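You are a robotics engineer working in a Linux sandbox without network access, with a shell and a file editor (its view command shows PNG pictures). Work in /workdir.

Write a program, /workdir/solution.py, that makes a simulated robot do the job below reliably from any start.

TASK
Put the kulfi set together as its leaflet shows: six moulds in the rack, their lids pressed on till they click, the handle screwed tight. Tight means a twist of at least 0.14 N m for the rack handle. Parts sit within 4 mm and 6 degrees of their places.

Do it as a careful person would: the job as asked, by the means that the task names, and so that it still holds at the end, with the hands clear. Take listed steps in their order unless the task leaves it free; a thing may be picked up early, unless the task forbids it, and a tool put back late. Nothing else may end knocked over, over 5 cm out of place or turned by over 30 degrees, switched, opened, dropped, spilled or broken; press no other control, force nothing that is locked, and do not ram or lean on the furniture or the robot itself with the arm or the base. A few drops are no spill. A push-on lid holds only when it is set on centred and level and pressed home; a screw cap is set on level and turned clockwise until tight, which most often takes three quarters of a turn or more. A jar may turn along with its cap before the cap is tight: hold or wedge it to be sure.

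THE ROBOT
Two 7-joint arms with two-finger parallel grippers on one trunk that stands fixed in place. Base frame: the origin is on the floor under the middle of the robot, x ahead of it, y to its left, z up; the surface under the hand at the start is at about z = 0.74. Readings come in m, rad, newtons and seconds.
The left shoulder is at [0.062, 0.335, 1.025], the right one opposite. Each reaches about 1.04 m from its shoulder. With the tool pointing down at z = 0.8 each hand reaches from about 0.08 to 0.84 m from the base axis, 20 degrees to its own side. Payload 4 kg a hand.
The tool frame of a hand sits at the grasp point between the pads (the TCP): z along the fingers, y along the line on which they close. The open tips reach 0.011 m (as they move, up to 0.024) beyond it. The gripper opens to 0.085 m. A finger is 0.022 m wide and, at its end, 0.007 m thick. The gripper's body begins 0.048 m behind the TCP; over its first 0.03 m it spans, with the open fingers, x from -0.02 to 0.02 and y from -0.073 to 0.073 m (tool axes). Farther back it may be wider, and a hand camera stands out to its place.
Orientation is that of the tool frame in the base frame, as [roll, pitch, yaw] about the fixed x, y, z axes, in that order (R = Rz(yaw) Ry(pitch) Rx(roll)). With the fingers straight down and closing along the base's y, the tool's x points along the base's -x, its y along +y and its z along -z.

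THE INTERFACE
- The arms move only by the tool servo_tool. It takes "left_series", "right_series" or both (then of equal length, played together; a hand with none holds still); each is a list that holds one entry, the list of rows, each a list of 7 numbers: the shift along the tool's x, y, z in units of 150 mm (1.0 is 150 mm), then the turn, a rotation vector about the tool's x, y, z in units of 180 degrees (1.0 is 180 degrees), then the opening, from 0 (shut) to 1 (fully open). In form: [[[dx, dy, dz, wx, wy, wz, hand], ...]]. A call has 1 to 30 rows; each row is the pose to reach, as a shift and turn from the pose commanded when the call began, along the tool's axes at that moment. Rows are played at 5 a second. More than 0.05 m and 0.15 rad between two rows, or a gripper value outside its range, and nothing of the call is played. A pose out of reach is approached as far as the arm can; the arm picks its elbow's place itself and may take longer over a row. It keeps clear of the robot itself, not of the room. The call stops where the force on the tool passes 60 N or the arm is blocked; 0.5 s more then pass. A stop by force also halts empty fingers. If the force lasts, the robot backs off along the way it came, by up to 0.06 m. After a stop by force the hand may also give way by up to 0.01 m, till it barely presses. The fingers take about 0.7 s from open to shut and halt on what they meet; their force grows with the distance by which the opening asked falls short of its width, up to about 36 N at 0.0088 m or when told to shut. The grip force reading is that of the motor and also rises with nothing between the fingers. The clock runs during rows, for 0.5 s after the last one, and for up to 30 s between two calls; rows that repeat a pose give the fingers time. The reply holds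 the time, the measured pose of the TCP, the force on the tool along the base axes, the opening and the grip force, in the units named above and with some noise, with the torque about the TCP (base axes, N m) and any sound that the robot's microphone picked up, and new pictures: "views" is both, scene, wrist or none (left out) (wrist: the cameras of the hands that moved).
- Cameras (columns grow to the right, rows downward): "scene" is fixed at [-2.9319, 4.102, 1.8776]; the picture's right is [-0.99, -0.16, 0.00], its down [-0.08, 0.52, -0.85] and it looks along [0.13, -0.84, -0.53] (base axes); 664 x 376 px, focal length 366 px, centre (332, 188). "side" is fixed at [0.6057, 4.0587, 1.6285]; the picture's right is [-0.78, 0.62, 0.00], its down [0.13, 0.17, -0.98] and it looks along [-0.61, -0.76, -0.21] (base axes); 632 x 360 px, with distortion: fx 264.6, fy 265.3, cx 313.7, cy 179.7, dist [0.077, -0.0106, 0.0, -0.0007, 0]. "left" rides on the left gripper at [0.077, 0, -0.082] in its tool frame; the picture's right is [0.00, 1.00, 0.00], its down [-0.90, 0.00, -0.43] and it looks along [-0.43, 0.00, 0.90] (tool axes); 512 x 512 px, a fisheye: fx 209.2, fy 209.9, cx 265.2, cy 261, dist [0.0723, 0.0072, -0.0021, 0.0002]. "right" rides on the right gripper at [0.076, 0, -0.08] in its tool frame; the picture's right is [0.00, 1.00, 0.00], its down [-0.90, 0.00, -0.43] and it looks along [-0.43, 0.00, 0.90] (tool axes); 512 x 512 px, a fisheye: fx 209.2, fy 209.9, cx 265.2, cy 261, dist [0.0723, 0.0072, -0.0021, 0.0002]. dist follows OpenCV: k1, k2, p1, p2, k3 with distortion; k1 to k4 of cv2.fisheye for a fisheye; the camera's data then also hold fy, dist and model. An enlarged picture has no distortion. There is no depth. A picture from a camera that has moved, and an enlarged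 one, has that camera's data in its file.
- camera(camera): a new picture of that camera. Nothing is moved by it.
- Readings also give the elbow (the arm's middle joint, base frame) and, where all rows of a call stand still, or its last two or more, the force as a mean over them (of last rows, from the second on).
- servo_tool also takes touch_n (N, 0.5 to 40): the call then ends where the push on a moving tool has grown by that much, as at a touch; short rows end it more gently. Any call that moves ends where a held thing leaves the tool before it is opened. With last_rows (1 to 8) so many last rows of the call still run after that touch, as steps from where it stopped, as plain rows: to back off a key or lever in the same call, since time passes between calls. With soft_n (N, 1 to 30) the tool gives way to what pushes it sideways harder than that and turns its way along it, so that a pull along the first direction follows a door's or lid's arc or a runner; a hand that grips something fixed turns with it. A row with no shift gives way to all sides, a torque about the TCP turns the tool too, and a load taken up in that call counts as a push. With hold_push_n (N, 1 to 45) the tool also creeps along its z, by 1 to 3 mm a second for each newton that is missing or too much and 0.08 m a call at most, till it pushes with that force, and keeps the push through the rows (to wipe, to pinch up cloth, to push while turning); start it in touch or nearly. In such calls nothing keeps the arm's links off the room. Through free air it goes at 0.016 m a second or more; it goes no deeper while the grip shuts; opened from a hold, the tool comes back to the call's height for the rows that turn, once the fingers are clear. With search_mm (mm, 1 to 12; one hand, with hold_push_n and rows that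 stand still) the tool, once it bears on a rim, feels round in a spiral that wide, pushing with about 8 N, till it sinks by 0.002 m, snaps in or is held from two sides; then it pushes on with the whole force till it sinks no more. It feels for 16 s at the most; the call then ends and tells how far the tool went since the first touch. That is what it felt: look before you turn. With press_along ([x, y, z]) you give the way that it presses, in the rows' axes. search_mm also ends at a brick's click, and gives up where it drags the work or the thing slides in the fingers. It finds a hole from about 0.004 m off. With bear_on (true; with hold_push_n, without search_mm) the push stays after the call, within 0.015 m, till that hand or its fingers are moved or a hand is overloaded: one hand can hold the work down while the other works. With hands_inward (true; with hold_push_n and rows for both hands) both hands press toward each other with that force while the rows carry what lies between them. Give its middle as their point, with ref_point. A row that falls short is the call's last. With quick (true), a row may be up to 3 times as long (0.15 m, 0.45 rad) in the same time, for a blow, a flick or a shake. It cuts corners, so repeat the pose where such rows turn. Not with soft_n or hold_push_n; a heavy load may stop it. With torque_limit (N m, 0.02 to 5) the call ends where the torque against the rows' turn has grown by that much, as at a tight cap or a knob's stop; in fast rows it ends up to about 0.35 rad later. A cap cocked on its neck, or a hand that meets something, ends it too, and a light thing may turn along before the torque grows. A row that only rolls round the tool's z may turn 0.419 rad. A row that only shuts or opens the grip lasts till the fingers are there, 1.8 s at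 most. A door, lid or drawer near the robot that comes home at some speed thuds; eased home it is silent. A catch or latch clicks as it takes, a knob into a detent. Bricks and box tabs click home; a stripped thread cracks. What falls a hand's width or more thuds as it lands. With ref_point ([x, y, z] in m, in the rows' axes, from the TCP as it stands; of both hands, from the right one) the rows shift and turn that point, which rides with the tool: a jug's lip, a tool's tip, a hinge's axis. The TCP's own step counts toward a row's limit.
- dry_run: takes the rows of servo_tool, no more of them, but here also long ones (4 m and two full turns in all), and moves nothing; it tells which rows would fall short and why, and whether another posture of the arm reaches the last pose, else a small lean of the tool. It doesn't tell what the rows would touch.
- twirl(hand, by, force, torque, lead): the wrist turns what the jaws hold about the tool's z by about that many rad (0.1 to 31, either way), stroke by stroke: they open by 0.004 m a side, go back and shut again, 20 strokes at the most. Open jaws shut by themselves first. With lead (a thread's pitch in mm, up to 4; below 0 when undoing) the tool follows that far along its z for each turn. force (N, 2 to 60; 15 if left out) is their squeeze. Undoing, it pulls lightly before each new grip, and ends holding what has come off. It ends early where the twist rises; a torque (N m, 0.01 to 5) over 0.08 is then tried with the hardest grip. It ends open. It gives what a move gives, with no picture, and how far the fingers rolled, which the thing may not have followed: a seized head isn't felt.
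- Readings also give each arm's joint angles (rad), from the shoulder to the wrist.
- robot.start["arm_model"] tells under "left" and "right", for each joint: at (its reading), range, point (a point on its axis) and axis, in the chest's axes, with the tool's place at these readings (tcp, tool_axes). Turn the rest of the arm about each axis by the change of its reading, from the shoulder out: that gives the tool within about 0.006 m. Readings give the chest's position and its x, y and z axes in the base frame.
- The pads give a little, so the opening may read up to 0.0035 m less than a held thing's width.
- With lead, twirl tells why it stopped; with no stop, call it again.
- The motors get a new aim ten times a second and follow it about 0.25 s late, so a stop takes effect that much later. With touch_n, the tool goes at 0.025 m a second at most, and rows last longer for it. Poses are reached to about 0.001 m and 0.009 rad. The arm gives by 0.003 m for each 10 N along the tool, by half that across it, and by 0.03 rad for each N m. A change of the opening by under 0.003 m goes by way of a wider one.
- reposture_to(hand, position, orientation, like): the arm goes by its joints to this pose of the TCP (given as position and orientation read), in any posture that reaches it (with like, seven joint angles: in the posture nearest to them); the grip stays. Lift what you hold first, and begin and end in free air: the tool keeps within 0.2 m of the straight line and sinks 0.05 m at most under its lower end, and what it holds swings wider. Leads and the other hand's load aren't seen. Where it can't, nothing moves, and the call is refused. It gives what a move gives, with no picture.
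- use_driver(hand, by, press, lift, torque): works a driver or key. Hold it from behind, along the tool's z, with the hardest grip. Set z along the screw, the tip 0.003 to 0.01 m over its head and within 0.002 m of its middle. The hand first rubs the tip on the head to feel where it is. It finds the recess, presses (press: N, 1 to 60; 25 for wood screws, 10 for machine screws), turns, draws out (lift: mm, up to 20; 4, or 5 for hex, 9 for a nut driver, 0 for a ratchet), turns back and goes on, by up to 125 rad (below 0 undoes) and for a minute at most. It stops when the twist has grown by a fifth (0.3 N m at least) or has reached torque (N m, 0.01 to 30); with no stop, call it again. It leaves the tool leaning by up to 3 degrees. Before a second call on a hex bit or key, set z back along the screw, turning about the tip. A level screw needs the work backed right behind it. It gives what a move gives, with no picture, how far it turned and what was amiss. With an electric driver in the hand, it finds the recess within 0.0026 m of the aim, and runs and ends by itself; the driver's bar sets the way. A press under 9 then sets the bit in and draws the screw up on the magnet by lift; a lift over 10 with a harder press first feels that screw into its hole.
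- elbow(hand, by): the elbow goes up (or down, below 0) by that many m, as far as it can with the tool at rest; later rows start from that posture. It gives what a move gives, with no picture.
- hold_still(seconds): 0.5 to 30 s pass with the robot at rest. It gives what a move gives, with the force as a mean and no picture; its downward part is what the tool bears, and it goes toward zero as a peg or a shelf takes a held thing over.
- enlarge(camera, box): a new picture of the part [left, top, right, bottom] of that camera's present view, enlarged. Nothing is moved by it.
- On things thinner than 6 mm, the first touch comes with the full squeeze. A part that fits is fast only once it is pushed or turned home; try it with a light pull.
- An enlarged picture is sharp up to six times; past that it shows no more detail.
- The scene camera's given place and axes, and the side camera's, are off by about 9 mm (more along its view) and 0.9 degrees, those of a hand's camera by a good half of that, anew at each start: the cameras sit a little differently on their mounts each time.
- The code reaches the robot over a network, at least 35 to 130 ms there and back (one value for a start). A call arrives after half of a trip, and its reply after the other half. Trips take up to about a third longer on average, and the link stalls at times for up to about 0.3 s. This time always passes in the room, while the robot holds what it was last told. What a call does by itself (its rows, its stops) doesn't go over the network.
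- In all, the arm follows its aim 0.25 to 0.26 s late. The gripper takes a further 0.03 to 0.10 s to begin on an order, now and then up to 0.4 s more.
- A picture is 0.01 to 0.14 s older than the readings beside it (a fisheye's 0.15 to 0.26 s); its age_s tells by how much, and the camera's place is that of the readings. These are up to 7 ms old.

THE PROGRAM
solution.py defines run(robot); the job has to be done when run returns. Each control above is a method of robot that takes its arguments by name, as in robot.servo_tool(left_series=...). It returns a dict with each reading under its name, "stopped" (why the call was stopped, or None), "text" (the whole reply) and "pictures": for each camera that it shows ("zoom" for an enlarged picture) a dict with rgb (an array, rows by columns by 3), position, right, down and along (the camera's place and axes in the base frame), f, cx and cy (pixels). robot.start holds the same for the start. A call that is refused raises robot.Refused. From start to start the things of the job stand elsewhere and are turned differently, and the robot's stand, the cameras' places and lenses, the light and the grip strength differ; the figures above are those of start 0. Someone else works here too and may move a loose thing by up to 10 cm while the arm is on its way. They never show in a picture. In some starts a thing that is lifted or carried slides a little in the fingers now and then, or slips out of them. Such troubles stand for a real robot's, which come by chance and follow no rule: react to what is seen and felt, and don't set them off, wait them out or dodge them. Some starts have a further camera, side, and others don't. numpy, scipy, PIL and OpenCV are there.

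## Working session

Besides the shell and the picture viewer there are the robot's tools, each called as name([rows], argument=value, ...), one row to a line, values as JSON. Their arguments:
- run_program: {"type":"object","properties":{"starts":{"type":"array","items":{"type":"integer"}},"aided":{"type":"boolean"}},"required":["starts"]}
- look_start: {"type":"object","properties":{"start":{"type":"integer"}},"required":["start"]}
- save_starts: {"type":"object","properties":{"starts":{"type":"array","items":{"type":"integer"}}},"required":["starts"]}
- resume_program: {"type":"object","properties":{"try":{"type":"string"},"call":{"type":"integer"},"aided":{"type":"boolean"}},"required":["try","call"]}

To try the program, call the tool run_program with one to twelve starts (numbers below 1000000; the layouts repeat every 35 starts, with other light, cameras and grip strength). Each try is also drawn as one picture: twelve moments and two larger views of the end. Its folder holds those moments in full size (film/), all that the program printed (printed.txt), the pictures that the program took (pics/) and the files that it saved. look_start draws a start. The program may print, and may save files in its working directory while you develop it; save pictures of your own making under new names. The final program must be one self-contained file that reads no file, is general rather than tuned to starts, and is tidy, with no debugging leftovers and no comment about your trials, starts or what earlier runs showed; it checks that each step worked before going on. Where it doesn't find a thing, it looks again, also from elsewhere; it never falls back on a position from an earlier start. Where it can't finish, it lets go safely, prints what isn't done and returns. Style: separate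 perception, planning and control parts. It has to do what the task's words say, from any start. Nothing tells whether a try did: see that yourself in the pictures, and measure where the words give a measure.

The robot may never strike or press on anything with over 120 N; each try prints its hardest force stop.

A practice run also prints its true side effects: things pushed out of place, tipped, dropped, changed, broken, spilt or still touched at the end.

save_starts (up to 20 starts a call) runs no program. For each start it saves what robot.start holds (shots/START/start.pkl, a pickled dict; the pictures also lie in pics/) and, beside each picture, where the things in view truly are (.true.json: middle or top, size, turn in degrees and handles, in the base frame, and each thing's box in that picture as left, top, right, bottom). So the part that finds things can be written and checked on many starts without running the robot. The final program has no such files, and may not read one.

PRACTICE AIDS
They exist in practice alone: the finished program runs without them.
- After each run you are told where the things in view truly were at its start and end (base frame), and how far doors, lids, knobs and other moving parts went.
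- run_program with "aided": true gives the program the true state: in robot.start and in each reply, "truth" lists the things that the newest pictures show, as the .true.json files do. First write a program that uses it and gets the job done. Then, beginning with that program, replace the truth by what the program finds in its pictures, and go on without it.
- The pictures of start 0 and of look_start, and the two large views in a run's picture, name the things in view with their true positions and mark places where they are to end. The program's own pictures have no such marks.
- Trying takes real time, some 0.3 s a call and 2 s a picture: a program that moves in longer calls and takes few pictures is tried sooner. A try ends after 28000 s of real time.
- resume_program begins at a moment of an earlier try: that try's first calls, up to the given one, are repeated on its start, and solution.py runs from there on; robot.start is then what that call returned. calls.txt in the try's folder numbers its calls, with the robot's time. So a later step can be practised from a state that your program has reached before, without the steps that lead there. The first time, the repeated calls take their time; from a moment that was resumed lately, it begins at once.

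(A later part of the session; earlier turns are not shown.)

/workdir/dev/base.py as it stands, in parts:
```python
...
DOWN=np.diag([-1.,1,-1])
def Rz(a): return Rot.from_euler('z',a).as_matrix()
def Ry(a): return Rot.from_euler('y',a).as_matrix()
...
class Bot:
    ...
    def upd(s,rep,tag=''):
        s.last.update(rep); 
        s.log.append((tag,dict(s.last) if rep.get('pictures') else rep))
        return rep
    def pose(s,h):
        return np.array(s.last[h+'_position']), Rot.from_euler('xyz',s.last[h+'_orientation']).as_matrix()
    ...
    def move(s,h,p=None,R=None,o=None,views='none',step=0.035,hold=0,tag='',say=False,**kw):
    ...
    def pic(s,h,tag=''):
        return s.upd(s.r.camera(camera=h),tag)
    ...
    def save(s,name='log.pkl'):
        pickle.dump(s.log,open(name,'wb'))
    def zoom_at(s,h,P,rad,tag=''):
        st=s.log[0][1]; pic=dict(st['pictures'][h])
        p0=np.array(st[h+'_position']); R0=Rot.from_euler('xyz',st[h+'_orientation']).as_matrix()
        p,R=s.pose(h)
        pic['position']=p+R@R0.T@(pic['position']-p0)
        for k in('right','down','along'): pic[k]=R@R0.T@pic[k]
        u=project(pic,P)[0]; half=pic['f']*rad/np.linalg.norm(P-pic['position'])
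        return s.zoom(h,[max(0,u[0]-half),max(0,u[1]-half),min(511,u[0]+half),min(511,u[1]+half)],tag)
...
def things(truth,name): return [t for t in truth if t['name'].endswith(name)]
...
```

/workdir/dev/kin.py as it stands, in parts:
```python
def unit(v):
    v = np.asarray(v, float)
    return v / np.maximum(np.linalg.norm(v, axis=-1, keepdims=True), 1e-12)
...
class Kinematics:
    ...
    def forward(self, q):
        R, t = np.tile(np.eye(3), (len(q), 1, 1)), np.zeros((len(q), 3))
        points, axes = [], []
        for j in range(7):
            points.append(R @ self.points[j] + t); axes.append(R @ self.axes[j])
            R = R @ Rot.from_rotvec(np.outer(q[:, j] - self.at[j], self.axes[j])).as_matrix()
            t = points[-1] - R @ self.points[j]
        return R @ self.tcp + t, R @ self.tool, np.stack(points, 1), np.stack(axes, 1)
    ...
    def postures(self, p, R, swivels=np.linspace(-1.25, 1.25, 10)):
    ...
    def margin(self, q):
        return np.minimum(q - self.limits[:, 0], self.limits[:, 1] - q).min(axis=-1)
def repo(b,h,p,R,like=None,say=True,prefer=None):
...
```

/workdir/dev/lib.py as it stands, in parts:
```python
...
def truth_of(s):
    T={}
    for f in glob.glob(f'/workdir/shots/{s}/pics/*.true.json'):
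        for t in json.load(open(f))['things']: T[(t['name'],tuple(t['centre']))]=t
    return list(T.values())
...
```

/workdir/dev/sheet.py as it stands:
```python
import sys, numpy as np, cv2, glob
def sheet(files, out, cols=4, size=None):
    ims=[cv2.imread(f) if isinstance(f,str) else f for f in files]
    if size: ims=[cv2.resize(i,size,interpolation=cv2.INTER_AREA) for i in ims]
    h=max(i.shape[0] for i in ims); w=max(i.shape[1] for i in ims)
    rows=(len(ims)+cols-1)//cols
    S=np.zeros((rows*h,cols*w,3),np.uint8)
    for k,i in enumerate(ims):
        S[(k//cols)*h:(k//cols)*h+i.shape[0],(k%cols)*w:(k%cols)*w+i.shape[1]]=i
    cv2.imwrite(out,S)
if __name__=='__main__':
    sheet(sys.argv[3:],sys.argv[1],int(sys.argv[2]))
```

View /workdir/start0/pics/000_right.png

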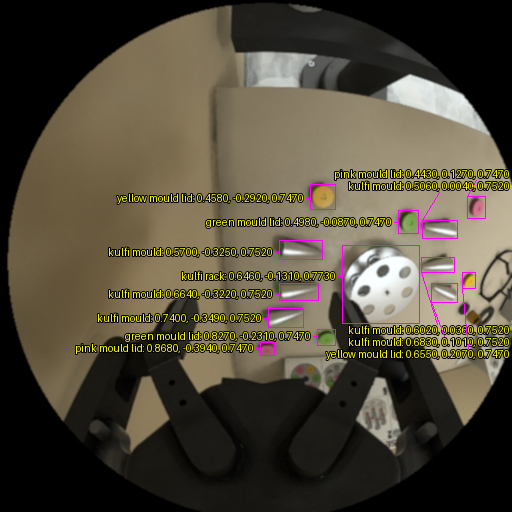

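```bash
cd /workdir && cat > dev/t1.py <<'E'
from lib import *
for s in (0,2):
    for t in truth_of(s):
        if 'kulfi' in t['name'] or 'lid' in t['name'] or 'mould' in t['name'] or 'handle' in t['name']: print(s,{k:v for k,v in t.items() if k in('name','centre','yaw','tilt')})
E
python dev/t1.py; cat runs/008_start2/printed.txt | head -40; ls runs runs/008_start2
```

```text
0 {'name': 'kulfi rack', 'centre': [0.646, -0.131, 0.773], 'yaw': -94.0, 'tilt': 0}
0 {'name': 'kulfi mould', 'centre': [0.506, 0.004, 0.752], 'yaw': 157.0, 'tilt': 83}
0 {'name': 'kulfi mould', 'centre': [0.57, -0.325, 0.752], 'yaw': -33.0, 'tilt': 83}
0 {'name': 'kulfi mould', 'centre': [0.602, 0.036, 0.752], 'yaw': 166.0, 'tilt': 83}
0 {'name': 'kulfi mould', 'centre': [0.664, -0.322, 0.752], 'yaw': -19.0, 'tilt': 83}
0 {'name': 'kulfi mould', 'centre': [0.683, 0.101, 0.752], 'yaw': 140.0, 'tilt': 83}
0 {'name': 'kulfi mould', 'centre': [0.74, -0.349, 0.752], 'yaw': -9.0, 'tilt': 83}
0 {'name': 'green mould lid', 'centre': [0.498, -0.087, 0.747], 'yaw': 172.0, 'tilt': 0}
0 {'name': 'yellow mould lid', 'centre': [0.458, -0.292, 0.747], 'yaw': 173.0, 'tilt': 0}
0 {'name': 'pink mould lid', 'centre': [0.443, 0.127, 0.747], 'yaw': 158.0, 'tilt': 0}
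0 {'name': 'green mould lid', 'centre': [0.827, -0.231, 0.747], 'yaw': 144.0, 'tilt': 0}
0 {'name': 'yellow mould lid', 'centre': [0.655, 0.207, 0.747], 'yaw': -35.0, 'tilt': 0}
0 {'name': 'pink mould lid', 'centre': [0.868, -0.394, 0.747], 'yaw': 40.0, 'tilt': 0}
0 {'name': 'rack handle', 'centre': [0.867, -0.078, 0.783], 'yaw': 154.0, 'tilt': 0}
2 {'name': 'kulfi rack', 'centre': [0.534, -0.128, 0.773], 'yaw': -98.0, 'tilt': 0}
2 {'name': 'kulfi mould', 'centre': [0.463, 0.033, 0.752], 'yaw': -178.0, 'tilt': 83}
2 {'name': 'kulfi mould', 'centre': [0.522, -0.29, 0.752], 'yaw': -36.0, 'tilt': 83}
2 {'name': 'kulfi mould', 'centre': [0.566, 0.045, 0.752], 'yaw': -178.0, 'tilt': 83}
2 {'name': 'kulfi mould', 'centre': [0.608, -0.338, 0.752], 'yaw': -19.0, 'tilt': 83}
2 {'name': 'kulfi mould', 'centre': [0.72, 0.05, 0.752], 'yaw': 163.0, 'tilt': 83}
2 {'name': 'kulfi mould', 'centre': [0.692, -0.329, 0.752], 'yaw': -39.0, 'tilt': 83}
2 {'name': 'green mould lid', 'centre': [0.789, -0.054, 0.747], 'yaw': -49.0, 'tilt': 0}
2 {'name': 'yellow mould lid', 'centre': [0.791, -0.325, 0.747], 'yaw': -170.0, 'tilt': 0}
2 {'name': 'pink mould lid', 'centre': [0.581, 0.156, 0.747], 'yaw': -136.0, 'tilt': 0}
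2 {'name': 'green mould lid', 'centre': [0.431, -0.399, 0.747], 'yaw': 178.0, 'tilt': 0}
2 {'name': 'yellow mould lid', 'centre': [0.339, 0.105, 0.747], 'yaw': 101.0, 'tilt': 0}
2 {'name': 'pink mould lid', 'centre': [0.716, -0.07, 0.747], 'yaw': 14.0, 'tilt': 0}
2 {'name': 'rack handle', 'centre': [0.808, 0.065, 0.783], 'yaw': -11.0, 'tilt': 0}
   truth kulfi rack [0.534, -0.128, 0.773] -98.0 0
   truth kulfi rack [0.46, -0.13, 0.773] -98.0 0
   truth kulfi rack [0.46, -0.13, 0.773] -98.0 0
repo right dt 2.4 maxdq 0.57 like [-0.01  0.64  0.23  1.84 -0.59  0.77 -1.12] dq [ 0. -0.  0. -0. -0.  0.  0.] err [-0.3  0.   0.5] zmin 0.818 ymin -0.404 None
 right err [-0.4 -0.4 -0.1] [ 0.  2. -0.] F [-1.0, 0.2, 0.3] w 0.0554 0.0 q [-0.05  0.74  0.18  1.86 -0.66  0.65 -1.03]
 right err [-0.4 -0.4  0.1] [ 0.  2. -0.] F [0.2, 0.18, 0.22] w 0.0336 20.6 q [-0.05  0.74  0.18  1.86 -0.66  0.65 -1.03]
heldwide right err [-0.1 -0.4  0.5] [ 0.  2. -0.] F [-0.7, -0.9, 0.4] w 0.0336 20.2 q [ 0.03  0.52  0.29  1.77 -0.51  0.95 -1.22]
   truth kulfi mould [0.522, -0.29, 0.872] -33.0 83
hole [ 0.5138 -0.1083  0.74  ] seat [ 0.5032 -0.1141  0.8238] [ 0.8143  0.4449 -0.3728]
Traceback (most recent call last):
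  File "solution.py", line 145, in run
    try: go(b,robot)
         ~~^^^^^^^^^
  File "solution.py", line 165, in go
    repo(b,h,seat+UP*0.15,Ri)
    ~~~~^^^^^^^^^^^^^^^^^^^^^
  File "solution.py", line 127, in repo
    like=K.settle(Q[[c.argmin()]],p,R)[0]
                     ~~~~~~~~^^
ValueError: attempt to get argmin of an empty sequence
runs:
003_start0
004_start0
004_start1
004_start4
004_start8
005_start2
006_start2
007_start2
008_start2

runs/008_start2:
calls.txt
film
film.png
log.pkl
pics
printed.txt
solution.py
```

```bash
cd /workdir && cat > dev/e2.py <<'E'
def txt(r):
    return [l for l in r['text'].split('\n') if not l.startswith(('left_','right_','chest','t:','right joints','left joints','pictures','truth'))][:6]
def tr(r,name,P):
    ts=things(r['truth'],name)
    if ts:
        t=min(ts,key=lambda t:np.linalg.norm(np.array(t['centre'])-P)); print('   truth',t['name'],t['centre'],t['yaw'],t['tilt']); return t
def frame(x,z):
    z=unit(z); x=unit(x-z*(x@z)); return np.stack([x,np.cross(z,x),z],1)
UP=np.array([0,0,1.])
def run(robot):
    b=Bot(robot)
    try: go(b,robot)
    finally: b.save()
def rackof(b):
    t=things(b.pic('scene')['truth'],'rack')[0]; print('   rack',t['centre'],t['yaw'],t['tilt']); return np.array([*t['centre'][:2],0.74]),np.radians(t['yaw'])
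def go(b,robot):
    T=robot.start['truth']; h='right'
    repo(b,'left',[0.45,0.35,1.05],Rz(np.pi)@DOWN,say=0)
    repo(b,h,[0.5,-0.15,1.0],Rz(np.pi)@DOWN,say=0)
    C=np.array([0.522,-0.29,0.752]); d=unit([-0.19,-0.98,0]); m=d*np.cos(.122)+UP*np.sin(.122)
    repo(b,h,C+[-0.03,0,0.1],Rz(np.pi)@DOWN,say=0);repo(b,h,C+[0.03,0.04,0.09],Rz(np.pi)@DOWN,say=0)
    al=0.26; R=frame(d,-np.cos(al)*UP-np.sin(al)*d); G=C+0.033*m; p=G-0.013*R[:,2]
    repo(b,h,p+[0,0,0.05],R); b.move(h,o=0.65,hold=2)
    b.move(h,p,hold=1,say=1,touch_n=8)
    b.move(h,o=0,hold=1,say=1)
    r=b.move(h,p+[0,0,0.12],hold=1,say=1)
    mt=R.T@m; Ct=R.T@(C-p)
    rack,yaw=rackof(b)
    K=b.kin[h]; best=None
    for k in range(6):
      a=yaw+np.pi/3*k; hole=rack+0.058*np.array([np.cos(a),np.sin(a),0])
      for hd in np.radians(np.arange(-60,100,10)):
        Ri=frame(np.array([np.cos(hd),np.sin(hd),0]),UP)@frame(UP,mt).T
        seat=hole+UP*(0.003+0.043)-Ri@Ct
        Q=K.postures(seat,Ri); Q2=K.postures(seat+UP*.15,Ri)
        if len(Q) and len(Q2):
            P=K.forward(Q)[2]; ok=(P[:,3,1]>-0.38)&(P[:,5,1]>-0.40)&(P[:,3,2]>0.95)
            if ok.any():
                sc=K.margin(Q[ok]).max()+0.5*np.cos(a-hd)
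                if best is None or sc>best[0]: best=(sc,a,hole,Ri,seat,hd)
    sc,a,hole,Ri,seat,hd=best; print('hole',hole,'seat',seat,Ri[:,2],hd)
    repo(b,h,seat+UP*0.15,Ri)
    r=b.move(h,seat+UP*0.065,hold=1,say=1); r=b.zoom_at(h,hole+UP*0.09,0.07,'held'); tr(r,'mould',hole+UP*.1)
    b.move(h,seat+UP*0.012,say=1)
    r=b.move(h,seat-UP*0.004,say=1,touch_n=4,step=0.003); print(b.pose(h)[0]-seat,txt(r))
    r=b.move(h,o=0.55,hold=1,say=1); print(txt(r))
    r=b.zoom_at(h,hole+UP*0.06,0.06,'held'); t=tr(r,'mould',hole); tr(r,'rack',hole)
    b.move(h,b.cmd[h][0]+UP*0.12)
    # lid
    t=min(things(b.pic('scene')['truth'],'lid'),key=lambda t:np.linalg.norm(np.array(t['centre'])-[.716,-.07,.74]))
    Lp=np.array([*t['centre'][:2],0.74]); R=Rz(np.pi)@DOWN
    repo(b,h,Lp+UP*0.12,R); b.move(h,o=0.75,hold=1); r=b.zoom_at(h,Lp+UP*0.01,0.04,'lid'); tr(r,'lid',Lp)
    b.move(h,Lp+UP*0.04); b.move(h,Lp+UP*0.0265,touch_n=8,say=1); b.move(h,o=0,hold=1,say=1)
    b.move(h,Lp+UP*0.15,hold=1); r=b.zoom_at(h,Lp+UP*0.135,0.04,'lid'); tr(r,'lid',Lp+UP*0.13)
    t=tr(b.pic('scene'),'mould',hole+UP*.04); hole=np.array([*t['centre'][:2],.74])
    repo(b,h,hole+UP*0.15,R)
    b.move(h,hole+UP*0.122,hold=1,say=1); r=b.zoom_at(h,hole+UP*0.10,0.04,'lid'); tr(r,'lid',hole+UP*0.13)
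    for z in np.arange(0.116,0.080,-0.002):
        r=b.move(h,hole+UP*z,hold=2,say=1,tag='%.3f'%z); print(txt(r))
        if r['right_mean force'][2]>40 or r['stopped']: break
    b.move(h,o=0.62,hold=1,say=1)
    b.move(h,hole+UP*0.15,hold=1); r=b.zoom_at(h,hole+UP*0.09,0.04,'lid'); tr(r,'lid',hole+UP*0.13);tr(r,'mould',hole)
    b.save()
E
cat dev/base.py dev/kin.py dev/e2.py > solution.py
```

```text
(no output)
```

run_program(starts=[2], aided=true)

```text
start 2: the program ran to its end; ended at 86 s after 52 calls; force stops 0; side effects: none; picture: runs/009_start2/film.png
truly, at the start (base frame, m): kulfi rack middle [0.534, -0.128, 0.773], turned -98.0 degrees; kulfi mould middle [0.463, 0.033, 0.752], turned -178.0 degrees; kulfi mould middle [0.522, -0.29, 0.752], turned -36.0 degrees; kulfi mould middle [0.566, 0.045, 0.752], turned -178.0 degrees; kulfi mould middle [0.608, -0.338, 0.752], turned -19.0 degrees; kulfi mould middle [0.72, 0.05, 0.752], turned 163.0 degrees; kulfi mould middle [0.692, -0.329, 0.752], turned -39.0 degrees; green mould lid middle [0.789, -0.054, 0.747], turned -49.0 degrees; yellow mould lid middle [0.791, -0.325, 0.747], turned -170.0 degrees; pink mould lid middle [0.581, 0.156, 0.747], turned -136.0 degrees; green mould lid middle [0.431, -0.399, 0.747], turned 178.0 degrees; yellow mould lid middle [0.339, 0.105, 0.747], turned 101.0 degrees; pink mould lid middle [0.716, -0.07, 0.747], turned 14.0 degrees; rack handle middle [0.808, 0.065, 0.783], turned -11.0 degrees; crown cover middle [0.715, 0.255, 0.747], turned -90.0 degrees; pan support middle [0.595, 0.38, 0.766], turned -90.0 degrees
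truly, at the end (base frame, m): kulfi rack middle [0.534, -0.128, 0.773], turned -98.0 degrees; kulfi mould middle [0.463, 0.033, 0.752], turned -178.0 degrees; kulfi mould middle [0.58, -0.162, 0.787], turned -43.0 degrees; kulfi mould middle [0.566, 0.045, 0.752], turned -178.0 degrees; kulfi mould middle [0.608, -0.338, 0.752], turned -19.0 degrees; kulfi mould middle [0.72, 0.05, 0.752], turned 163.0 degrees; kulfi mould middle [0.692, -0.329, 0.752], turned -39.0 degrees; green mould lid middle [0.789, -0.054, 0.747], turned -49.0 degrees; yellow mould lid middle [0.791, -0.325, 0.747], turned -170.0 degrees; pink mould lid middle [0.581, 0.156, 0.747], turned -136.0 degrees; green mould lid middle [0.431, -0.399, 0.747], turned 178.0 degrees; yellow mould lid middle [0.339, 0.105, 0.747], turned 101.0 degrees; pink mould lid middle [0.58, -0.162, 0.829], turned 13.0 degrees; rack handle middle [0.808, 0.065, 0.783], turned -11.0 degrees; pan support middle [0.595, 0.38, 0.766], turned -90.0 degrees; kulfi leaflet middle [0.951, -0.191, 0.873], turned -87.0 degrees
16  1.   -0.43]
[]
0.114 right err [0.6 0.1 0.1] [ 2. -2.  0.] F [0.03, -0.53, -0.12] w 0.0426 20.9 q [ 0.2   0.75 -0.2   1.41  0.16  1.   -0.43]
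[]
0.112 right err [ 0.1 -0.2 -0.3] [ 2. -2.  0.] F [0.13, -0.05, 0.03] w 0.0426 20.4 q [ 0.2   0.75 -0.2   1.41  0.16  0.99 -0.43]
[]
0.110 right err [ 0.2 -0.2 -0.1] [ 2. -4.  0.] F [-0.19, 0.2, 0.0] w 0.0426 20.7 q [ 0.2   0.76 -0.19  1.42  0.16  0.98 -0.43]
[]
0.108 right err [ 0.2 -0.1  0.4] [ 2. -4.  0.] F [0.07, -0.16, 1.93] w 0.0426 21.4 q [ 0.2   0.76 -0.19  1.42  0.16  0.98 -0.43]
['heard: snap']
0.106 right err [0.5 0.  2.4] [ 0. -4.  0.] F [-0.72, -0.47, 5.26] w 0.0426 20.6 q [ 0.2   0.76 -0.19  1.41  0.16  0.98 -0.43]
[]
0.104 right err [1.1 0.2 4.4] [ 0. -4.  0.] F [-0.77, -0.47, 8.82] w 0.0426 20.7 q [ 0.2   0.76 -0.19  1.41  0.16  0.98 -0.43]
[]
0.102 right err [1.3 0.3 6.3] [ 2. -7.  0.] F [-0.76, -0.69, 11.37] w 0.0426 20.9 q [ 0.2   0.76 -0.19  1.42  0.16  0.98 -0.43]
[]
0.100 right err [1.9 0.4 8.2] [ 2. -9.  0.] F [-0.86, -0.58, 12.73] w 0.0426 20.4 q [ 0.2   0.76 -0.19  1.42  0.16  0.98 -0.43]
[]
0.098 right err [2.1 0.3 5.7] [  4. -12.   0.] F [0.29, -0.7, 21.61] w 0.0418 20.4 q [ 0.2   0.76 -0.19  1.44  0.16  0.94 -0.43]
[]
0.096 right err [2.1 0.7 5.9] [  4. -12.   0.] F [0.61, -0.56, 21.46] w 0.0418 20.9 q [ 0.2   0.76 -0.19  1.44  0.16  0.94 -0.43]
[]
0.094 right err [2.3 0.5 6.1] [  2. -12.   0.] F [-0.48, -0.82, 22.07] w 0.0418 19.6 q [ 0.2   0.76 -0.19  1.44  0.16  0.94 -0.43]
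[]
0.092 right err [2.3 0.7 6.2] [  4. -12.   0.] F [0.24, -0.85, 22.03] w 0.0418 20.3 q [ 0.2   0.76 -0.19  1.44  0.17  0.93 -0.44]
[]
0.090 right err [2.  1.1 6.5] [  2. -12.   0.] F [0.22, -0.92, 22.07] w 0.0418 20.4 q [ 0.2   0.77 -0.19  1.44  0.17  0.93 -0.44]
[]
0.088 right err [2.  0.5 5.9] [  4. -12.   1.] F [0.13, -0.22, 21.88] w 0.0418 20.5 q [ 0.2   0.77 -0.19  1.44  0.17  0.92 -0.43]
[]
0.086 right err [2.3 0.6 6.6] [  4. -10.   0.] F [-0.17, -1.0, 21.71] w 0.0418 20.0 q [ 0.2   0.78 -0.19  1.44  0.17  0.92 -0.44]
[]
0.084 right err [2.1 1.  6.6] [  4. -12.   0.] F [-0.07, -0.76, 21.77] w 0.0418 19.9 q [ 0.2   0.78 -0.18  1.45  0.17  0.91 -0.44]
[]
0.082 right err [2.1 0.9 7. ] [  4. -12.   0.] F [0.09, -0.8, 21.66] w 0.0418 20.3 q [ 0.2   0.78 -0.18  1.45  0.17  0.91 -0.44]
[]
 right err [1.7 0.7 7.4] [  4. -12.   0.] F [0.1, 0.01, 0.06] w 0.0526 0.0 q [ 0.2   0.78 -0.18  1.45  0.17  0.91 -0.44]
   truth pink mould lid [0.58, -0.162, 0.829] 13.0 0
   truth kulfi mould [0.58, -0.162, 0.787] -43.0 0
```

```bash
cd /workdir && head -24 runs/009_start2/printed.txt | cut -c1-200; cat > dev/t2.py <<'E'
from lib import *
L=pickle.load(open(sys.argv[1]+'/log.pkl','rb'))
ims=[r['pictures']['zoom']['rgb'][...,::-1] for t,r in L if 'zoom' in r.get('pictures',{})]
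cv2.imwrite('dev/a.png',np.vstack([np.hstack(ims[:3]),np.hstack(ims[3:6])]))
E
python dev/t2.py runs/009_start2
```

```text
repo right dt 3.3 maxdq 0.87 like [ 0.26  0.71  0.65  1.85 -0.87  0.93 -0.87] dq [-0.01 -0.   -0.01  0.   -0.   -0.    0.  ] err [-0.1  0.  -0.2] zmin 0.818 ymin -0.404 None
 right err [-0.3 -0.5 -0.1] [ 2. -2.  1.] F [0.3, -0.8, -1.0] w 0.0552 0.2 q [ 0.2   0.8   0.57  1.88 -0.97  0.83 -0.77]
 right err [-0.3 -0.4  0.2] [ 3. -4.  0.] F [0.07, -0.02, 0.01] w 0.0337 20.4 q [ 0.2   0.8   0.57  1.88 -0.97  0.83 -0.77]
 right err [-0.2  0.4 -0.6] [ 0.  1. -1.] F [0.6, -0.3, -0.6] w 0.0337 20.7 q [ 0.32  0.59  0.73  1.78 -0.74  1.07 -1.01]
   rack [0.534, -0.128, 0.773] -98.0 0
hole [ 0.5797 -0.1637  0.74  ] seat [ 0.5737 -0.1533  0.8238] [ 0.464  -0.8036 -0.3728] -1.0471975511965976
repo right dt 4.3 maxdq 1.07 like [ 1.39  1.13  1.12  1.42  0.25  1.12 -1.77] dq [ 0.    0.01  0.01 -0.   -0.01 -0.    0.01] err [0.1 0.5 0.2] zmin 0.855 ymin -0.403 None
 right err [-0.5 -0.4 -0.6] [-1. -0.  1.] F [0.2, 0.1, -0.5] w 0.0337 21.4 q [ 1.37  1.28  1.07  1.44  0.18  1.04 -1.86]
   truth kulfi mould [0.58, -0.164, 0.85] -43.0 1
 right err [-1.1  0.6  0.2] [-3. -1. -0.] F [-0.6, 0.7, 0.9] w 0.0337 20.6 q [ 1.36  1.38  1.04  1.42  0.14  1.02 -1.92]
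 right err [-0.4  0.3  6.1] [-3. -1. -1.] F [0.8, -0.3, 0.2] w 0.0337 20.8 q [ 1.36  1.39  1.03  1.41  0.13  1.01 -1.93]
  stopped: stopped in row 6 (right hand): the force on the tool changed by as much as was asked; the commanded pose now lies on the row's line, as far along as the tool got
[-0.0004  0.0003  0.0021] ["stopped in row 6 (right hand): the force on the tool changed by as much as was asked; the commanded pose now lies on the row's line, as far along as the tool got"]
 right err [0. 0. 0.] [0. 0. 0.] F [0.01, -0.15, 0.16] w 0.0465 0.1 q [ 1.36  1.39  1.03  1.41  0.13  1.01 -1.93]
[]
   truth kulfi mould [0.58, -0.163, 0.787] -43.0 0
   truth kulfi rack [0.534, -0.128, 0.773] -98.0 0
repo right dt 5.4 maxdq 1.38 like [ 0.35  1.2  -0.15  0.4   0.14  1.54 -0.41] dq [ 0.01 -0.01  0.04  0.01 -0.04 -0.01  0.01] err [0.3 0.  0. ] zmin 0.789 ymin -0.201 None
   truth pink mould lid [0.716, -0.07, 0.747] 14.0 0
 right err [-0.2 -0.2 -0.1] [ 2. -2.  0.] F [0.2, 0.0, -1.5] w 0.0638 0.0 q [ 0.34  1.26 -0.15  0.56  0.15  1.32 -0.42]
 right err [-0.2 -0.1  0. ] [ 2. -4.  0.] F [0.2, -0.11, 0.02] w 0.0426 20.8 q [ 0.34  1.26 -0.15  0.56  0.15  1.32 -0.42]
   truth pink mould lid [0.715, -0.071, 0.872] 14.0 0
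   truth kulfi mould [0.58, -0.163, 0.787] -43.0 0
repo right dt 3.8 maxdq 1.04 like [ 0.19  0.71 -0.2   1.36  0.15  1.09 -0.42] dq [-0.   -0.   -0.    0.    0.   -0.01 -0.  ] err [ 0.5 -0.2  0.1] zmin 0.890 ymin -0.283 None
```

View /workdir/dev/a.png

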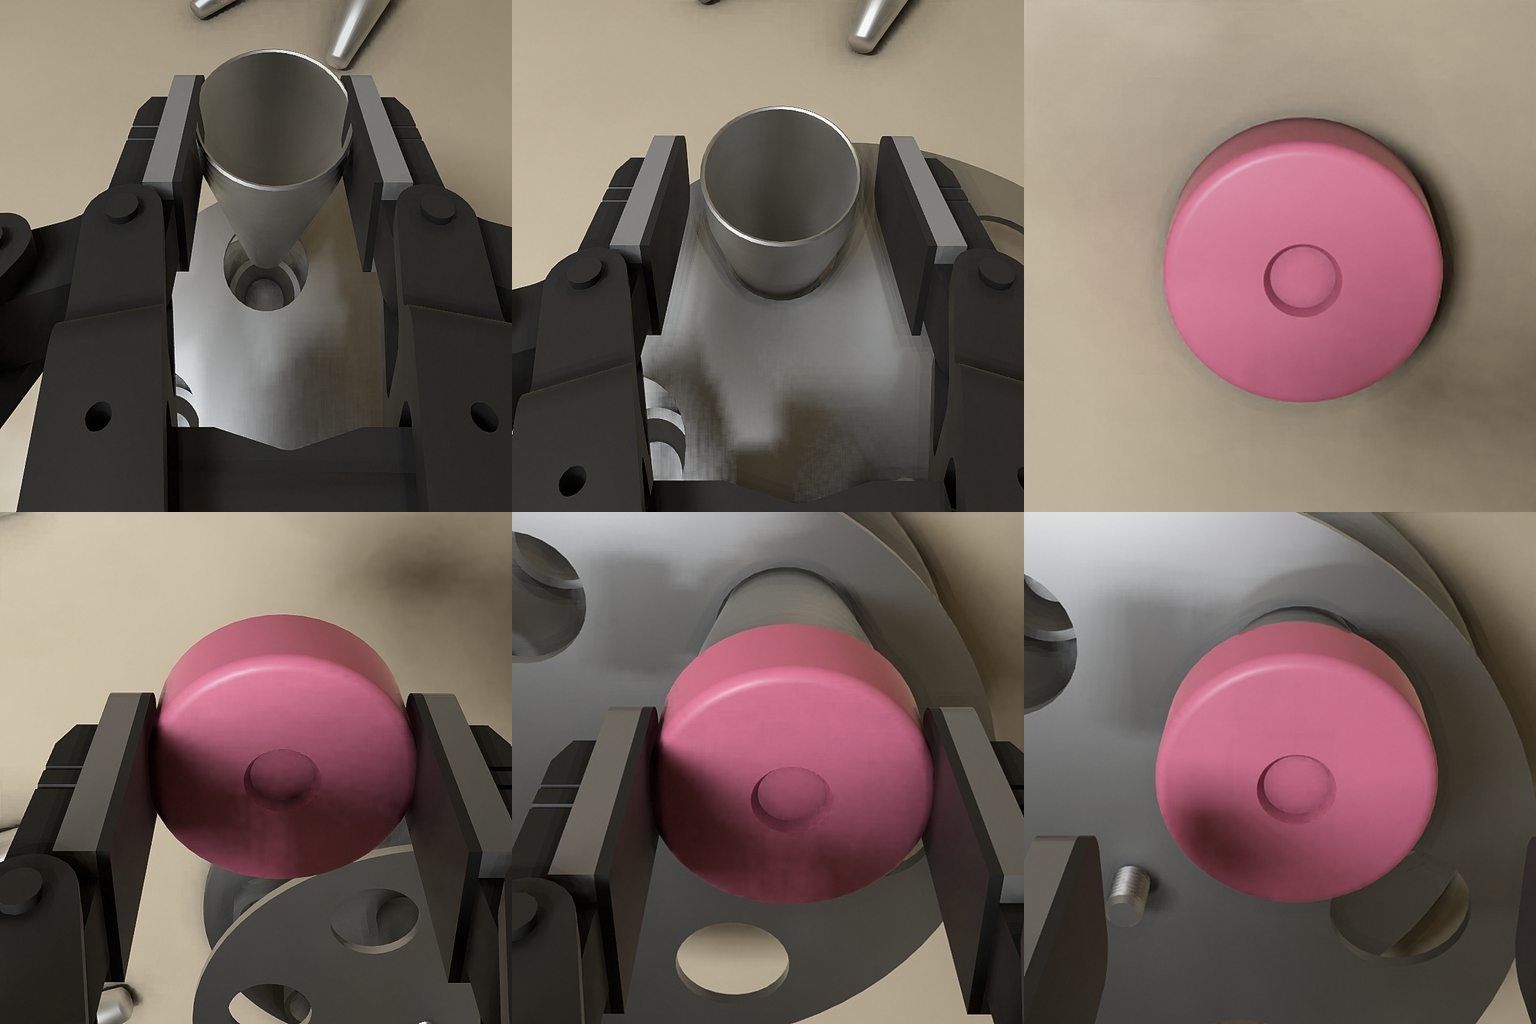

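```bash
cd /workdir && sed -n 24,38p runs/009_start2/printed.txt | cut -c1-130; cat > dev/e3.py <<'E'
def txt(r):
    return [l for l in r['text'].split('\n') if not l.startswith(('left_','right_','chest','t:','right joints','left joints','pictures','truth'))][:6]
def tr(r,name,P):
    ts=things(r['truth'],name)
    if ts:
        t=min(ts,key=lambda t:np.linalg.norm(np.array(t['centre'])-P)); print('   truth',t); return t
def frame(x,z):
    z=unit(z); x=unit(x-z*(x@z)); return np.stack([x,np.cross(z,x),z],1)
UP=np.array([0,0,1.])
def run(robot):
    b=Bot(robot)
    try: go(b,robot)
    finally: b.save()
def rackof(b):
    t=things(b.pic('scene')['truth'],'rack')[0]; print('   rack',t['centre'],t['yaw'],t['tilt']); return np.array([*t['centre'][:2],0.74]),np.radians(t['yaw'])
def go(b,robot):
    h='left'
    repo(b,'right',[0.4,-0.36,1.05],Rz(np.pi)@DOWN,say=0)
    T=b.pic('scene')['truth']
    H=np.array([*things(T,'handle')[0]['centre'][:2],0.74]); print(H)
    R=Rz(np.pi-0.35)@DOWN
    repo(b,h,[0.6,0.1,1.0],R)
    b.move(h,H+UP*0.13-[0.04,0,0],o=0.7,hold=1,say=1); r=b.zoom_at(h,H+UP*0.05,0.06,'handle'); t=tr(r,'handle',H); H=np.array([*t['centre'][:2],0.74])
    b.move(h,H+UP*0.115,say=1)
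    b.move(h,H+UP*0.084,touch_n=8,say=1); b.move(h,o=0,hold=1,say=1)
    b.move(h,H+UP*0.15-[0.05,0,0],hold=1,say=1); r=b.zoom_at(h,b.cmd[h][0]-UP*0.04,0.06,'handle'); t=tr(r,'handle',H)
    off=np.array(t['centre'])-b.pose(h)[0]; print('off',off)
    rack,yaw=rackof(b)
    b.move(h,rack+UP*0.2,say=1); rack,yaw=rackof(b)
    b.move(h,rack+UP*(0.054+0.084+0.02)-off*[1,1,0],hold=1,say=1); r=b.zoom_at(h,rack+UP*0.09,0.06,'handle'); tr(r,'handle',rack)
    r=b.move(h,rack+UP*(0.054+0.084-0.004)-off*[1,1,0],touch_n=4,step=0.003,say=1); print(b.pose(h)[0]-rack,txt(r))
    r=b.move(h,hold=2,say=1)
    r=b.zoom_at(h,rack+UP*0.09,0.06,'handle'); tr(r,'handle',rack)
    for k in range(8):
        r=b.upd(robot.twirl(hand=h,by=6.0,force=15,torque=0.2,lead=1.25)); print(k,r['t'],txt(r),r['stopped'],b.pose(h)[0]-rack,r[h+'_wrist_torque'],r[h+'_wrist_force'],r[h+'_grip_width'],r[h+'_joint angles'])
        r=b.pic('scene'); tr(r,'handle',rack); rk,y2=rackof(b)
        if abs(y2-yaw)>0.1: break
    r=b.zoom_at(h,rack+UP*0.09,0.06,'handle'); r=b.zoom_at(h,rack+UP*0.09,0.1,'handle')
E
cat dev/base.py dev/kin.py dev/e3.py > solution.py
```

```text
repo right dt 3.8 maxdq 1.04 like [ 0.19  0.71 -0.2   1.36  0.15  1.09 -0.42] dq [-0.   -0.   -0.    0.    0.   -0.01 -0.  ] err [
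 right err [ 0.5 -0.4  0. ] [ 2. -4.  0.] F [-0.2, -0.3, -0.3] w 0.0426 20.9 q [ 0.2   0.74 -0.2   1.4   0.16  1.01 -0.43]
   truth pink mould lid [0.58, -0.163, 0.843] 14.0 0
0.116 right err [ 0.8 -0.2  0.1] [ 2. -4.  0.] F [0.2, 0.02, -0.45] w 0.0426 20.7 q [ 0.2   0.75 -0.2   1.4   0.16  1.   -0.43]
[]
0.114 right err [0.6 0.1 0.1] [ 2. -2.  0.] F [0.03, -0.53, -0.12] w 0.0426 20.9 q [ 0.2   0.75 -0.2   1.41  0.16  1.   -0.43]
[]
0.112 right err [ 0.1 -0.2 -0.3] [ 2. -2.  0.] F [0.13, -0.05, 0.03] w 0.0426 20.4 q [ 0.2   0.75 -0.2   1.41  0.16  0.99 -0.43]
[]
0.110 right err [ 0.2 -0.2 -0.1] [ 2. -4.  0.] F [-0.19, 0.2, 0.0] w 0.0426 20.7 q [ 0.2   0.76 -0.19  1.42  0.16  0.98 -0.43]
[]
0.108 right err [ 0.2 -0.1  0.4] [ 2. -4.  0.] F [0.07, -0.16, 1.93] w 0.0426 21.4 q [ 0.2   0.76 -0.19  1.42  0.16  0.98 -0.43]
['heard: snap']
0.106 right err [0.5 0.  2.4] [ 0. -4.  0.] F [-0.72, -0.47, 5.26] w 0.0426 20.6 q [ 0.2   0.76 -0.19  1.41  0.16  0.98 -0.43]
[]
```

run_program(starts=[2], aided=true)

```text
start 2: the program ran to its end; ended at 54 s after 44 calls; force stops 0; side effects: none; picture: runs/010_start2/film.png
truly, at the start (base frame, m): kulfi rack middle [0.534, -0.128, 0.773], turned -98.0 degrees; kulfi mould middle [0.463, 0.033, 0.752], turned -178.0 degrees; kulfi mould middle [0.522, -0.29, 0.752], turned -36.0 degrees; kulfi mould middle [0.566, 0.045, 0.752], turned -178.0 degrees; kulfi mould middle [0.608, -0.338, 0.752], turned -19.0 degrees; kulfi mould middle [0.72, 0.05, 0.752], turned 163.0 degrees; kulfi mould middle [0.692, -0.329, 0.752], turned -39.0 degrees; green mould lid middle [0.789, -0.054, 0.747], turned -49.0 degrees; yellow mould lid middle [0.791, -0.325, 0.747], turned -170.0 degrees; pink mould lid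 middle [0.581, 0.156, 0.747], turned -136.0 degrees; green mould lid middle [0.431, -0.399, 0.747], turned 178.0 degrees; yellow mould lid middle [0.339, 0.105, 0.747], turned 101.0 degrees; pink mould lid middle [0.716, -0.07, 0.747], turned 14.0 degrees; rack handle middle [0.808, 0.065, 0.783], turned -11.0 degrees; crown cover middle [0.715, 0.255, 0.747], turned -90.0 degrees; pan support middle [0.595, 0.38, 0.766], turned -90.0 degrees
truly, at the end (base frame, m): kulfi rack middle [0.534, -0.128, 0.773], turned -98.0 degrees; kulfi mould middle [0.463, 0.033, 0.752], turned -178.0 degrees; kulfi mould middle [0.522, -0.29, 0.752], turned -36.0 degrees; kulfi mould middle [0.566, 0.045, 0.752], turned -178.0 degrees; kulfi mould middle [0.608, -0.338, 0.752], turned -19.0 degrees; kulfi mould middle [0.72, 0.05, 0.752], turned 163.0 degrees; kulfi mould middle [0.692, -0.329, 0.752], turned -39.0 degrees; green mould lid middle [0.789, -0.054, 0.747], turned -49.0 degrees; yellow mould lid middle [0.791, -0.325, 0.747], turned -170.0 degrees; pink mould lid middle [0.581, 0.156, 0.747], turned -136.0 degrees; green mould lid middle [0.431, -0.399, 0.747], turned 178.0 degrees; yellow mould lid middle [0.339, 0.105, 0.747], turned 101.0 degrees; pink mould lid middle [0.716, -0.07, 0.747], turned 14.0 degrees; rack handle middle [0.808, 0.065, 0.783], turned -11.0 degrees
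099  0.134 ] [0.0, 0.02, 0.01] [-0.1, 1.2, 0.2] 0.0001 [1.009, 0.833, 0.34, 1.178, -0.264, 1.154, -0.323]
   truth {'name': 'rack handle', 'centre': [0.808, 0.065, 0.783], 'size': [0.032, 0.032, 0.086], 'yaw': -11.0, 'tilt': 0, 'foot_top_z': [0.74, 0.826]}
   rack [0.534, -0.128, 0.773] -98.0 0
3 43.3 ['fingers rolled: 0.0', 'strokes: 0', 'stopped: the jaws are shut, and hold nothing'] the jaws are shut, and hold nothing [-0.0733  0.0099  0.134 ] [0.02, 0.01, -0.03] [-0.1, 0.2, -0.7] 0.0001 [1.009, 0.833, 0.34, 1.178, -0.264, 1.154, -0.323]
   truth {'name': 'rack handle', 'centre': [0.808, 0.065, 0.783], 'size': [0.032, 0.032, 0.086], 'yaw': -11.0, 'tilt': 0, 'foot_top_z': [0.74, 0.826]}
   rack [0.534, -0.128, 0.773] -98.0 0
4 45.7 ['fingers rolled: 0.0', 'strokes: 0', 'stopped: the jaws are shut, and hold nothing'] the jaws are shut, and hold nothing [-0.0733  0.0099  0.134 ] [0.02, 0.0, -0.02] [-0.2, -0.4, 0.7] 0.0001 [1.009, 0.833, 0.34, 1.178, -0.264, 1.154, -0.323]
   truth {'name': 'rack handle', 'centre': [0.808, 0.065, 0.783], 'size': [0.032, 0.032, 0.086], 'yaw': -11.0, 'tilt': 0, 'foot_top_z': [0.74, 0.826]}
   rack [0.534, -0.128, 0.773] -98.0 0
5 48.1 ['fingers rolled: 0.0', 'strokes: 0', 'stopped: the jaws are shut, and hold nothing'] the jaws are shut, and hold nothing [-0.0733  0.0099  0.134 ] [0.01, 0.0, -0.01] [1.0, 0.7, -0.2] 0.0001 [1.009, 0.833, 0.34, 1.178, -0.264, 1.154, -0.323]
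   truth {'name': 'rack handle', 'centre': [0.808, 0.065, 0.783], 'size': [0.032, 0.032, 0.086], 'yaw': -11.0, 'tilt': 0, 'foot_top_z': [0.74, 0.826]}
   rack [0.534, -0.128, 0.773] -98.0 0
6 50.5 ['fingers rolled: 0.0', 'strokes: 0', 'stopped: the jaws are shut, and hold nothing'] the jaws are shut, and hold nothing [-0.0733  0.0099  0.134 ] [0.02, 0.02, -0.03] [-0.3, -0.4, 0.1] 0.0001 [1.009, 0.833, 0.34, 1.178, -0.264, 1.154, -0.323]
   truth {'name': 'rack handle', 'centre': [0.808, 0.065, 0.783], 'size': [0.032, 0.032, 0.086], 'yaw': -11.0, 'tilt': 0, 'foot_top_z': [0.74, 0.826]}
   rack [0.534, -0.128, 0.773] -98.0 0
7 53.0 ['fingers rolled: 0.0', 'strokes: 0', 'stopped: the jaws are shut, and hold nothing'] the jaws are shut, and hold nothing [-0.0733  0.0099  0.134 ] [0.02, -0.01, -0.02] [-0.1, -0.7, -0.3] 0.0001 [1.009, 0.833, 0.34, 1.178, -0.264, 1.154, -0.323]
   truth {'name': 'rack handle', 'centre': [0.808, 0.065, 0.783], 'size': [0.032, 0.032, 0.086], 'yaw': -11.0, 'tilt': 0, 'foot_top_z': [0.74, 0.826]}
   rack [0.534, -0.128, 0.773] -98.0 0
```

```bash
cd /workdir && head -14 runs/010_start2/printed.txt | cut -c1-170; head -c 900 runs/010_start2/calls.txt
```

```text
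[0.808 0.065 0.74 ]
repo left dt 8.2 maxdq 2.48 like [ 0.48  0.71  0.19  0.98 -0.12  1.47  0.02] dq [-0.01  0.   -0.02 -0.    0.01  0.   -0.  ] err [ 0.  -0.1  0. ] zmin 0.995 ymin 0.100 Non
 left err [-41.6   9.9  29.8] [-2. -7.  3.] F [0.0, 0.5, -0.1] w 0.059 0.1 q [ 0.37  1.29  0.28  0.05 -0.28  1.79 -0.01]
   truth {'name': 'rack handle', 'centre': [0.808, 0.065, 0.783], 'size': [0.032, 0.032, 0.086], 'yaw': -11.0, 'tilt': 0, 'foot_top_z': [0.74, 0.826]}
 left err [-78.9   9.4  42.7] [-4. -6. -2.] F [0.6, 0.2, 0.0] w 0.059 0.1 q [ 0.37  1.31  0.28  0.02 -0.28  1.8  -0.01]
 left err [-75.1   9.6  67.6] [-1. -5.  0.] F [0.0, 0.1, 1.2] w 0.059 0.0 q [ 0.37  1.31  0.33  0.04 -0.32  1.78 -0.  ]
 left err [0. 0. 0.] [0. 0. 0.] F [-0.15, 0.15, 0.27] w 0.0001 15.6 q [ 0.37  1.31  0.33  0.04 -0.32  1.78 -0.  ]
 left err [-23.6   8.7   0.9] [-2. -5. -0.] F [0.9, -0.3, 0.8] w 0.0001 15.6 q [ 0.36  1.32  0.33  0.02 -0.32  1.78 -0.01]
   truth {'name': 'rack handle', 'centre': [0.808, 0.065, 0.783], 'size': [0.032, 0.032, 0.086], 'yaw': -11.0, 'tilt': 0, 'foot_top_z': [0.74, 0.826]}
off [ 0.0736 -0.0087 -0.1079]
   rack [0.534, -0.128, 0.773] -98.0 0
 left err [-0.2  1.4  0.4] [ 3. -2.  2.] F [0.3, 0.1, -0.5] w 0.0001 15.6 q [ 0.88  0.94  0.33  0.73 -0.26  1.48 -0.31]
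   rack [0.534, -0.128, 0.773] -98.0 0
 left err [0.1 1.4 0.9] [ 0.  1. -0.] F [0.8, 0.6, -0.3] w 0.0001 16.0 q [ 1.01  0.81  0.35  1.15 -0.26  1.21 -0.33]
1 7.3 s reposture_to
2 7.5 s camera
3 15.5 s reposture_to
4 18.7 s servo_tool
5 18.8 s enlarge
6 20.4 s servo_tool
7 22.3 s servo_tool
8 23.9 s servo_tool
9 25.2 s servo_tool
10 25.4 s enlarge
11 25.5 s camera
12 28.2 s servo_tool
13 28.4 s camera
14 29.8 s servo_tool
15 29.9 s enlarge
16 32.4 s servo_tool
17 33.6 s servo_tool
18 33.8 s enlarge
19 35.9 s twirl
20 36.1 s camera
21 36.3 s camera
22 38.4 s twirl
23 38.5 s camera
24 38.7 s camera
25 40.9 s twirl
26 41.0 s camera
27 41.1 s camera
28 43.3 s twirl
29 43.4 s camera
30 43.5 s camera
31 45.7 s twirl
32 45.8 s camera
33 46.0 s camera
34 48.1 s twirl
35 48.3 s camera
36 48.4 s camera
37 50.5 s twirl
38 50.7 s camera
39 50.9 s camera
40 53.0 s twirl
41 53.2 s camera
42 53.3 s camera
43 53.5 s enlarge
44 53.6 s enlarge
```

```bash
cd /workdir && python - <<'E'
s=open('dev/e3.py').read()
s=s[:s.index('def go(')].replace("print('   truth',t)","print('   truth',t['name'],t['centre'],t['yaw'],t['tilt'])")+'''def go(b,robot):
    h='left'
    repo(b,'right',[0.4,-0.36,1.05],Rz(np.pi)@DOWN,say=0)
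    T=b.pic('scene')['truth']
    H=np.array([*things(T,'handle')[0]['centre'][:2],0.74]); print(H)
    R=Rz(-0.35)@Ry(-0.45)@Rz(np.pi)@DOWN; print(R[:,2])
    repo(b,h,[0.65,0.1,1.0],R)
    G=H+UP*0.074-0.010*R[:,2]
    b.move(h,G+UP*0.06,o=0.7,hold=1,say=1); r=b.zoom_at(h,H+UP*0.05,0.06,'handle'); t=tr(r,'handle',H)
    b.move(h,G,touch_n=8,say=1); b.move(h,o=0,hold=1,say=1)
    b.move(h,G+UP*0.1-[0.05,0,0],hold=1,say=1); r=b.zoom_at(h,b.cmd[h][0]-UP*0.04,0.06,'handle'); t=tr(r,'handle',H)
    off=G-H
    rack,yaw=rackof(b)
    b.move(h,rack+UP*0.12+off,say=1); rack,yaw=rackof(b)
    b.move(h,rack+UP*(0.054+0.02)+off,hold=1,say=1); r=b.zoom_at(h,rack+UP*0.09,0.06,'handle'); tr(r,'handle',rack)
    r=b.move(h,rack+UP*(0.054-0.004)+off,touch_n=4,step=0.003,say=1); print(b.pose(h)[0]-rack-off,txt(r))
    r=b.move(h,hold=2,say=1); tr(b.pic('scene'),'handle',rack)
    r=b.move(h,o=0.6,hold=2,say=1); print(txt(r))
    r=b.zoom_at(h,rack+UP*0.09,0.06,'handle'); tr(r,'handle',rack)
    b.move(h,b.cmd[h][0]+UP*0.05); R=Rz(np.pi-0.6)@DOWN
    t=tr(b.pic('scene'),'handle',rack); top=np.array(t['centre'])+UP*0.043
    b.move(h,top+UP*0.04,R,hold=1,say=1); b.move(h,top-UP*0.002,touch_n=8,say=1)
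    for k in range(8):
        r=b.upd(robot.twirl(hand=h,by=6.0,force=15,torque=0.2,lead=1.25)); print(k,r['t'],txt(r),r['stopped'],b.pose(h)[0]-rack,r[h+'_wrist_torque'],r[h+'_wrist_force'],r[h+'_grip_width'],r[h+'_joint angles'][6])
        r=b.pic('scene'); tr(r,'handle',rack); rk,y2=rackof(b)
        if abs(y2-yaw)>0.1: break
    r=b.zoom_at(h,rack+UP*0.09,0.06,'handle'); r=b.zoom_at(h,rack+UP*0.09,0.1,'handle')
'''
open('dev/e3.py','w').write(s)
E
cat dev/base.py dev/kin.py dev/e3.py > solution.py
```

```text
(no output)
```

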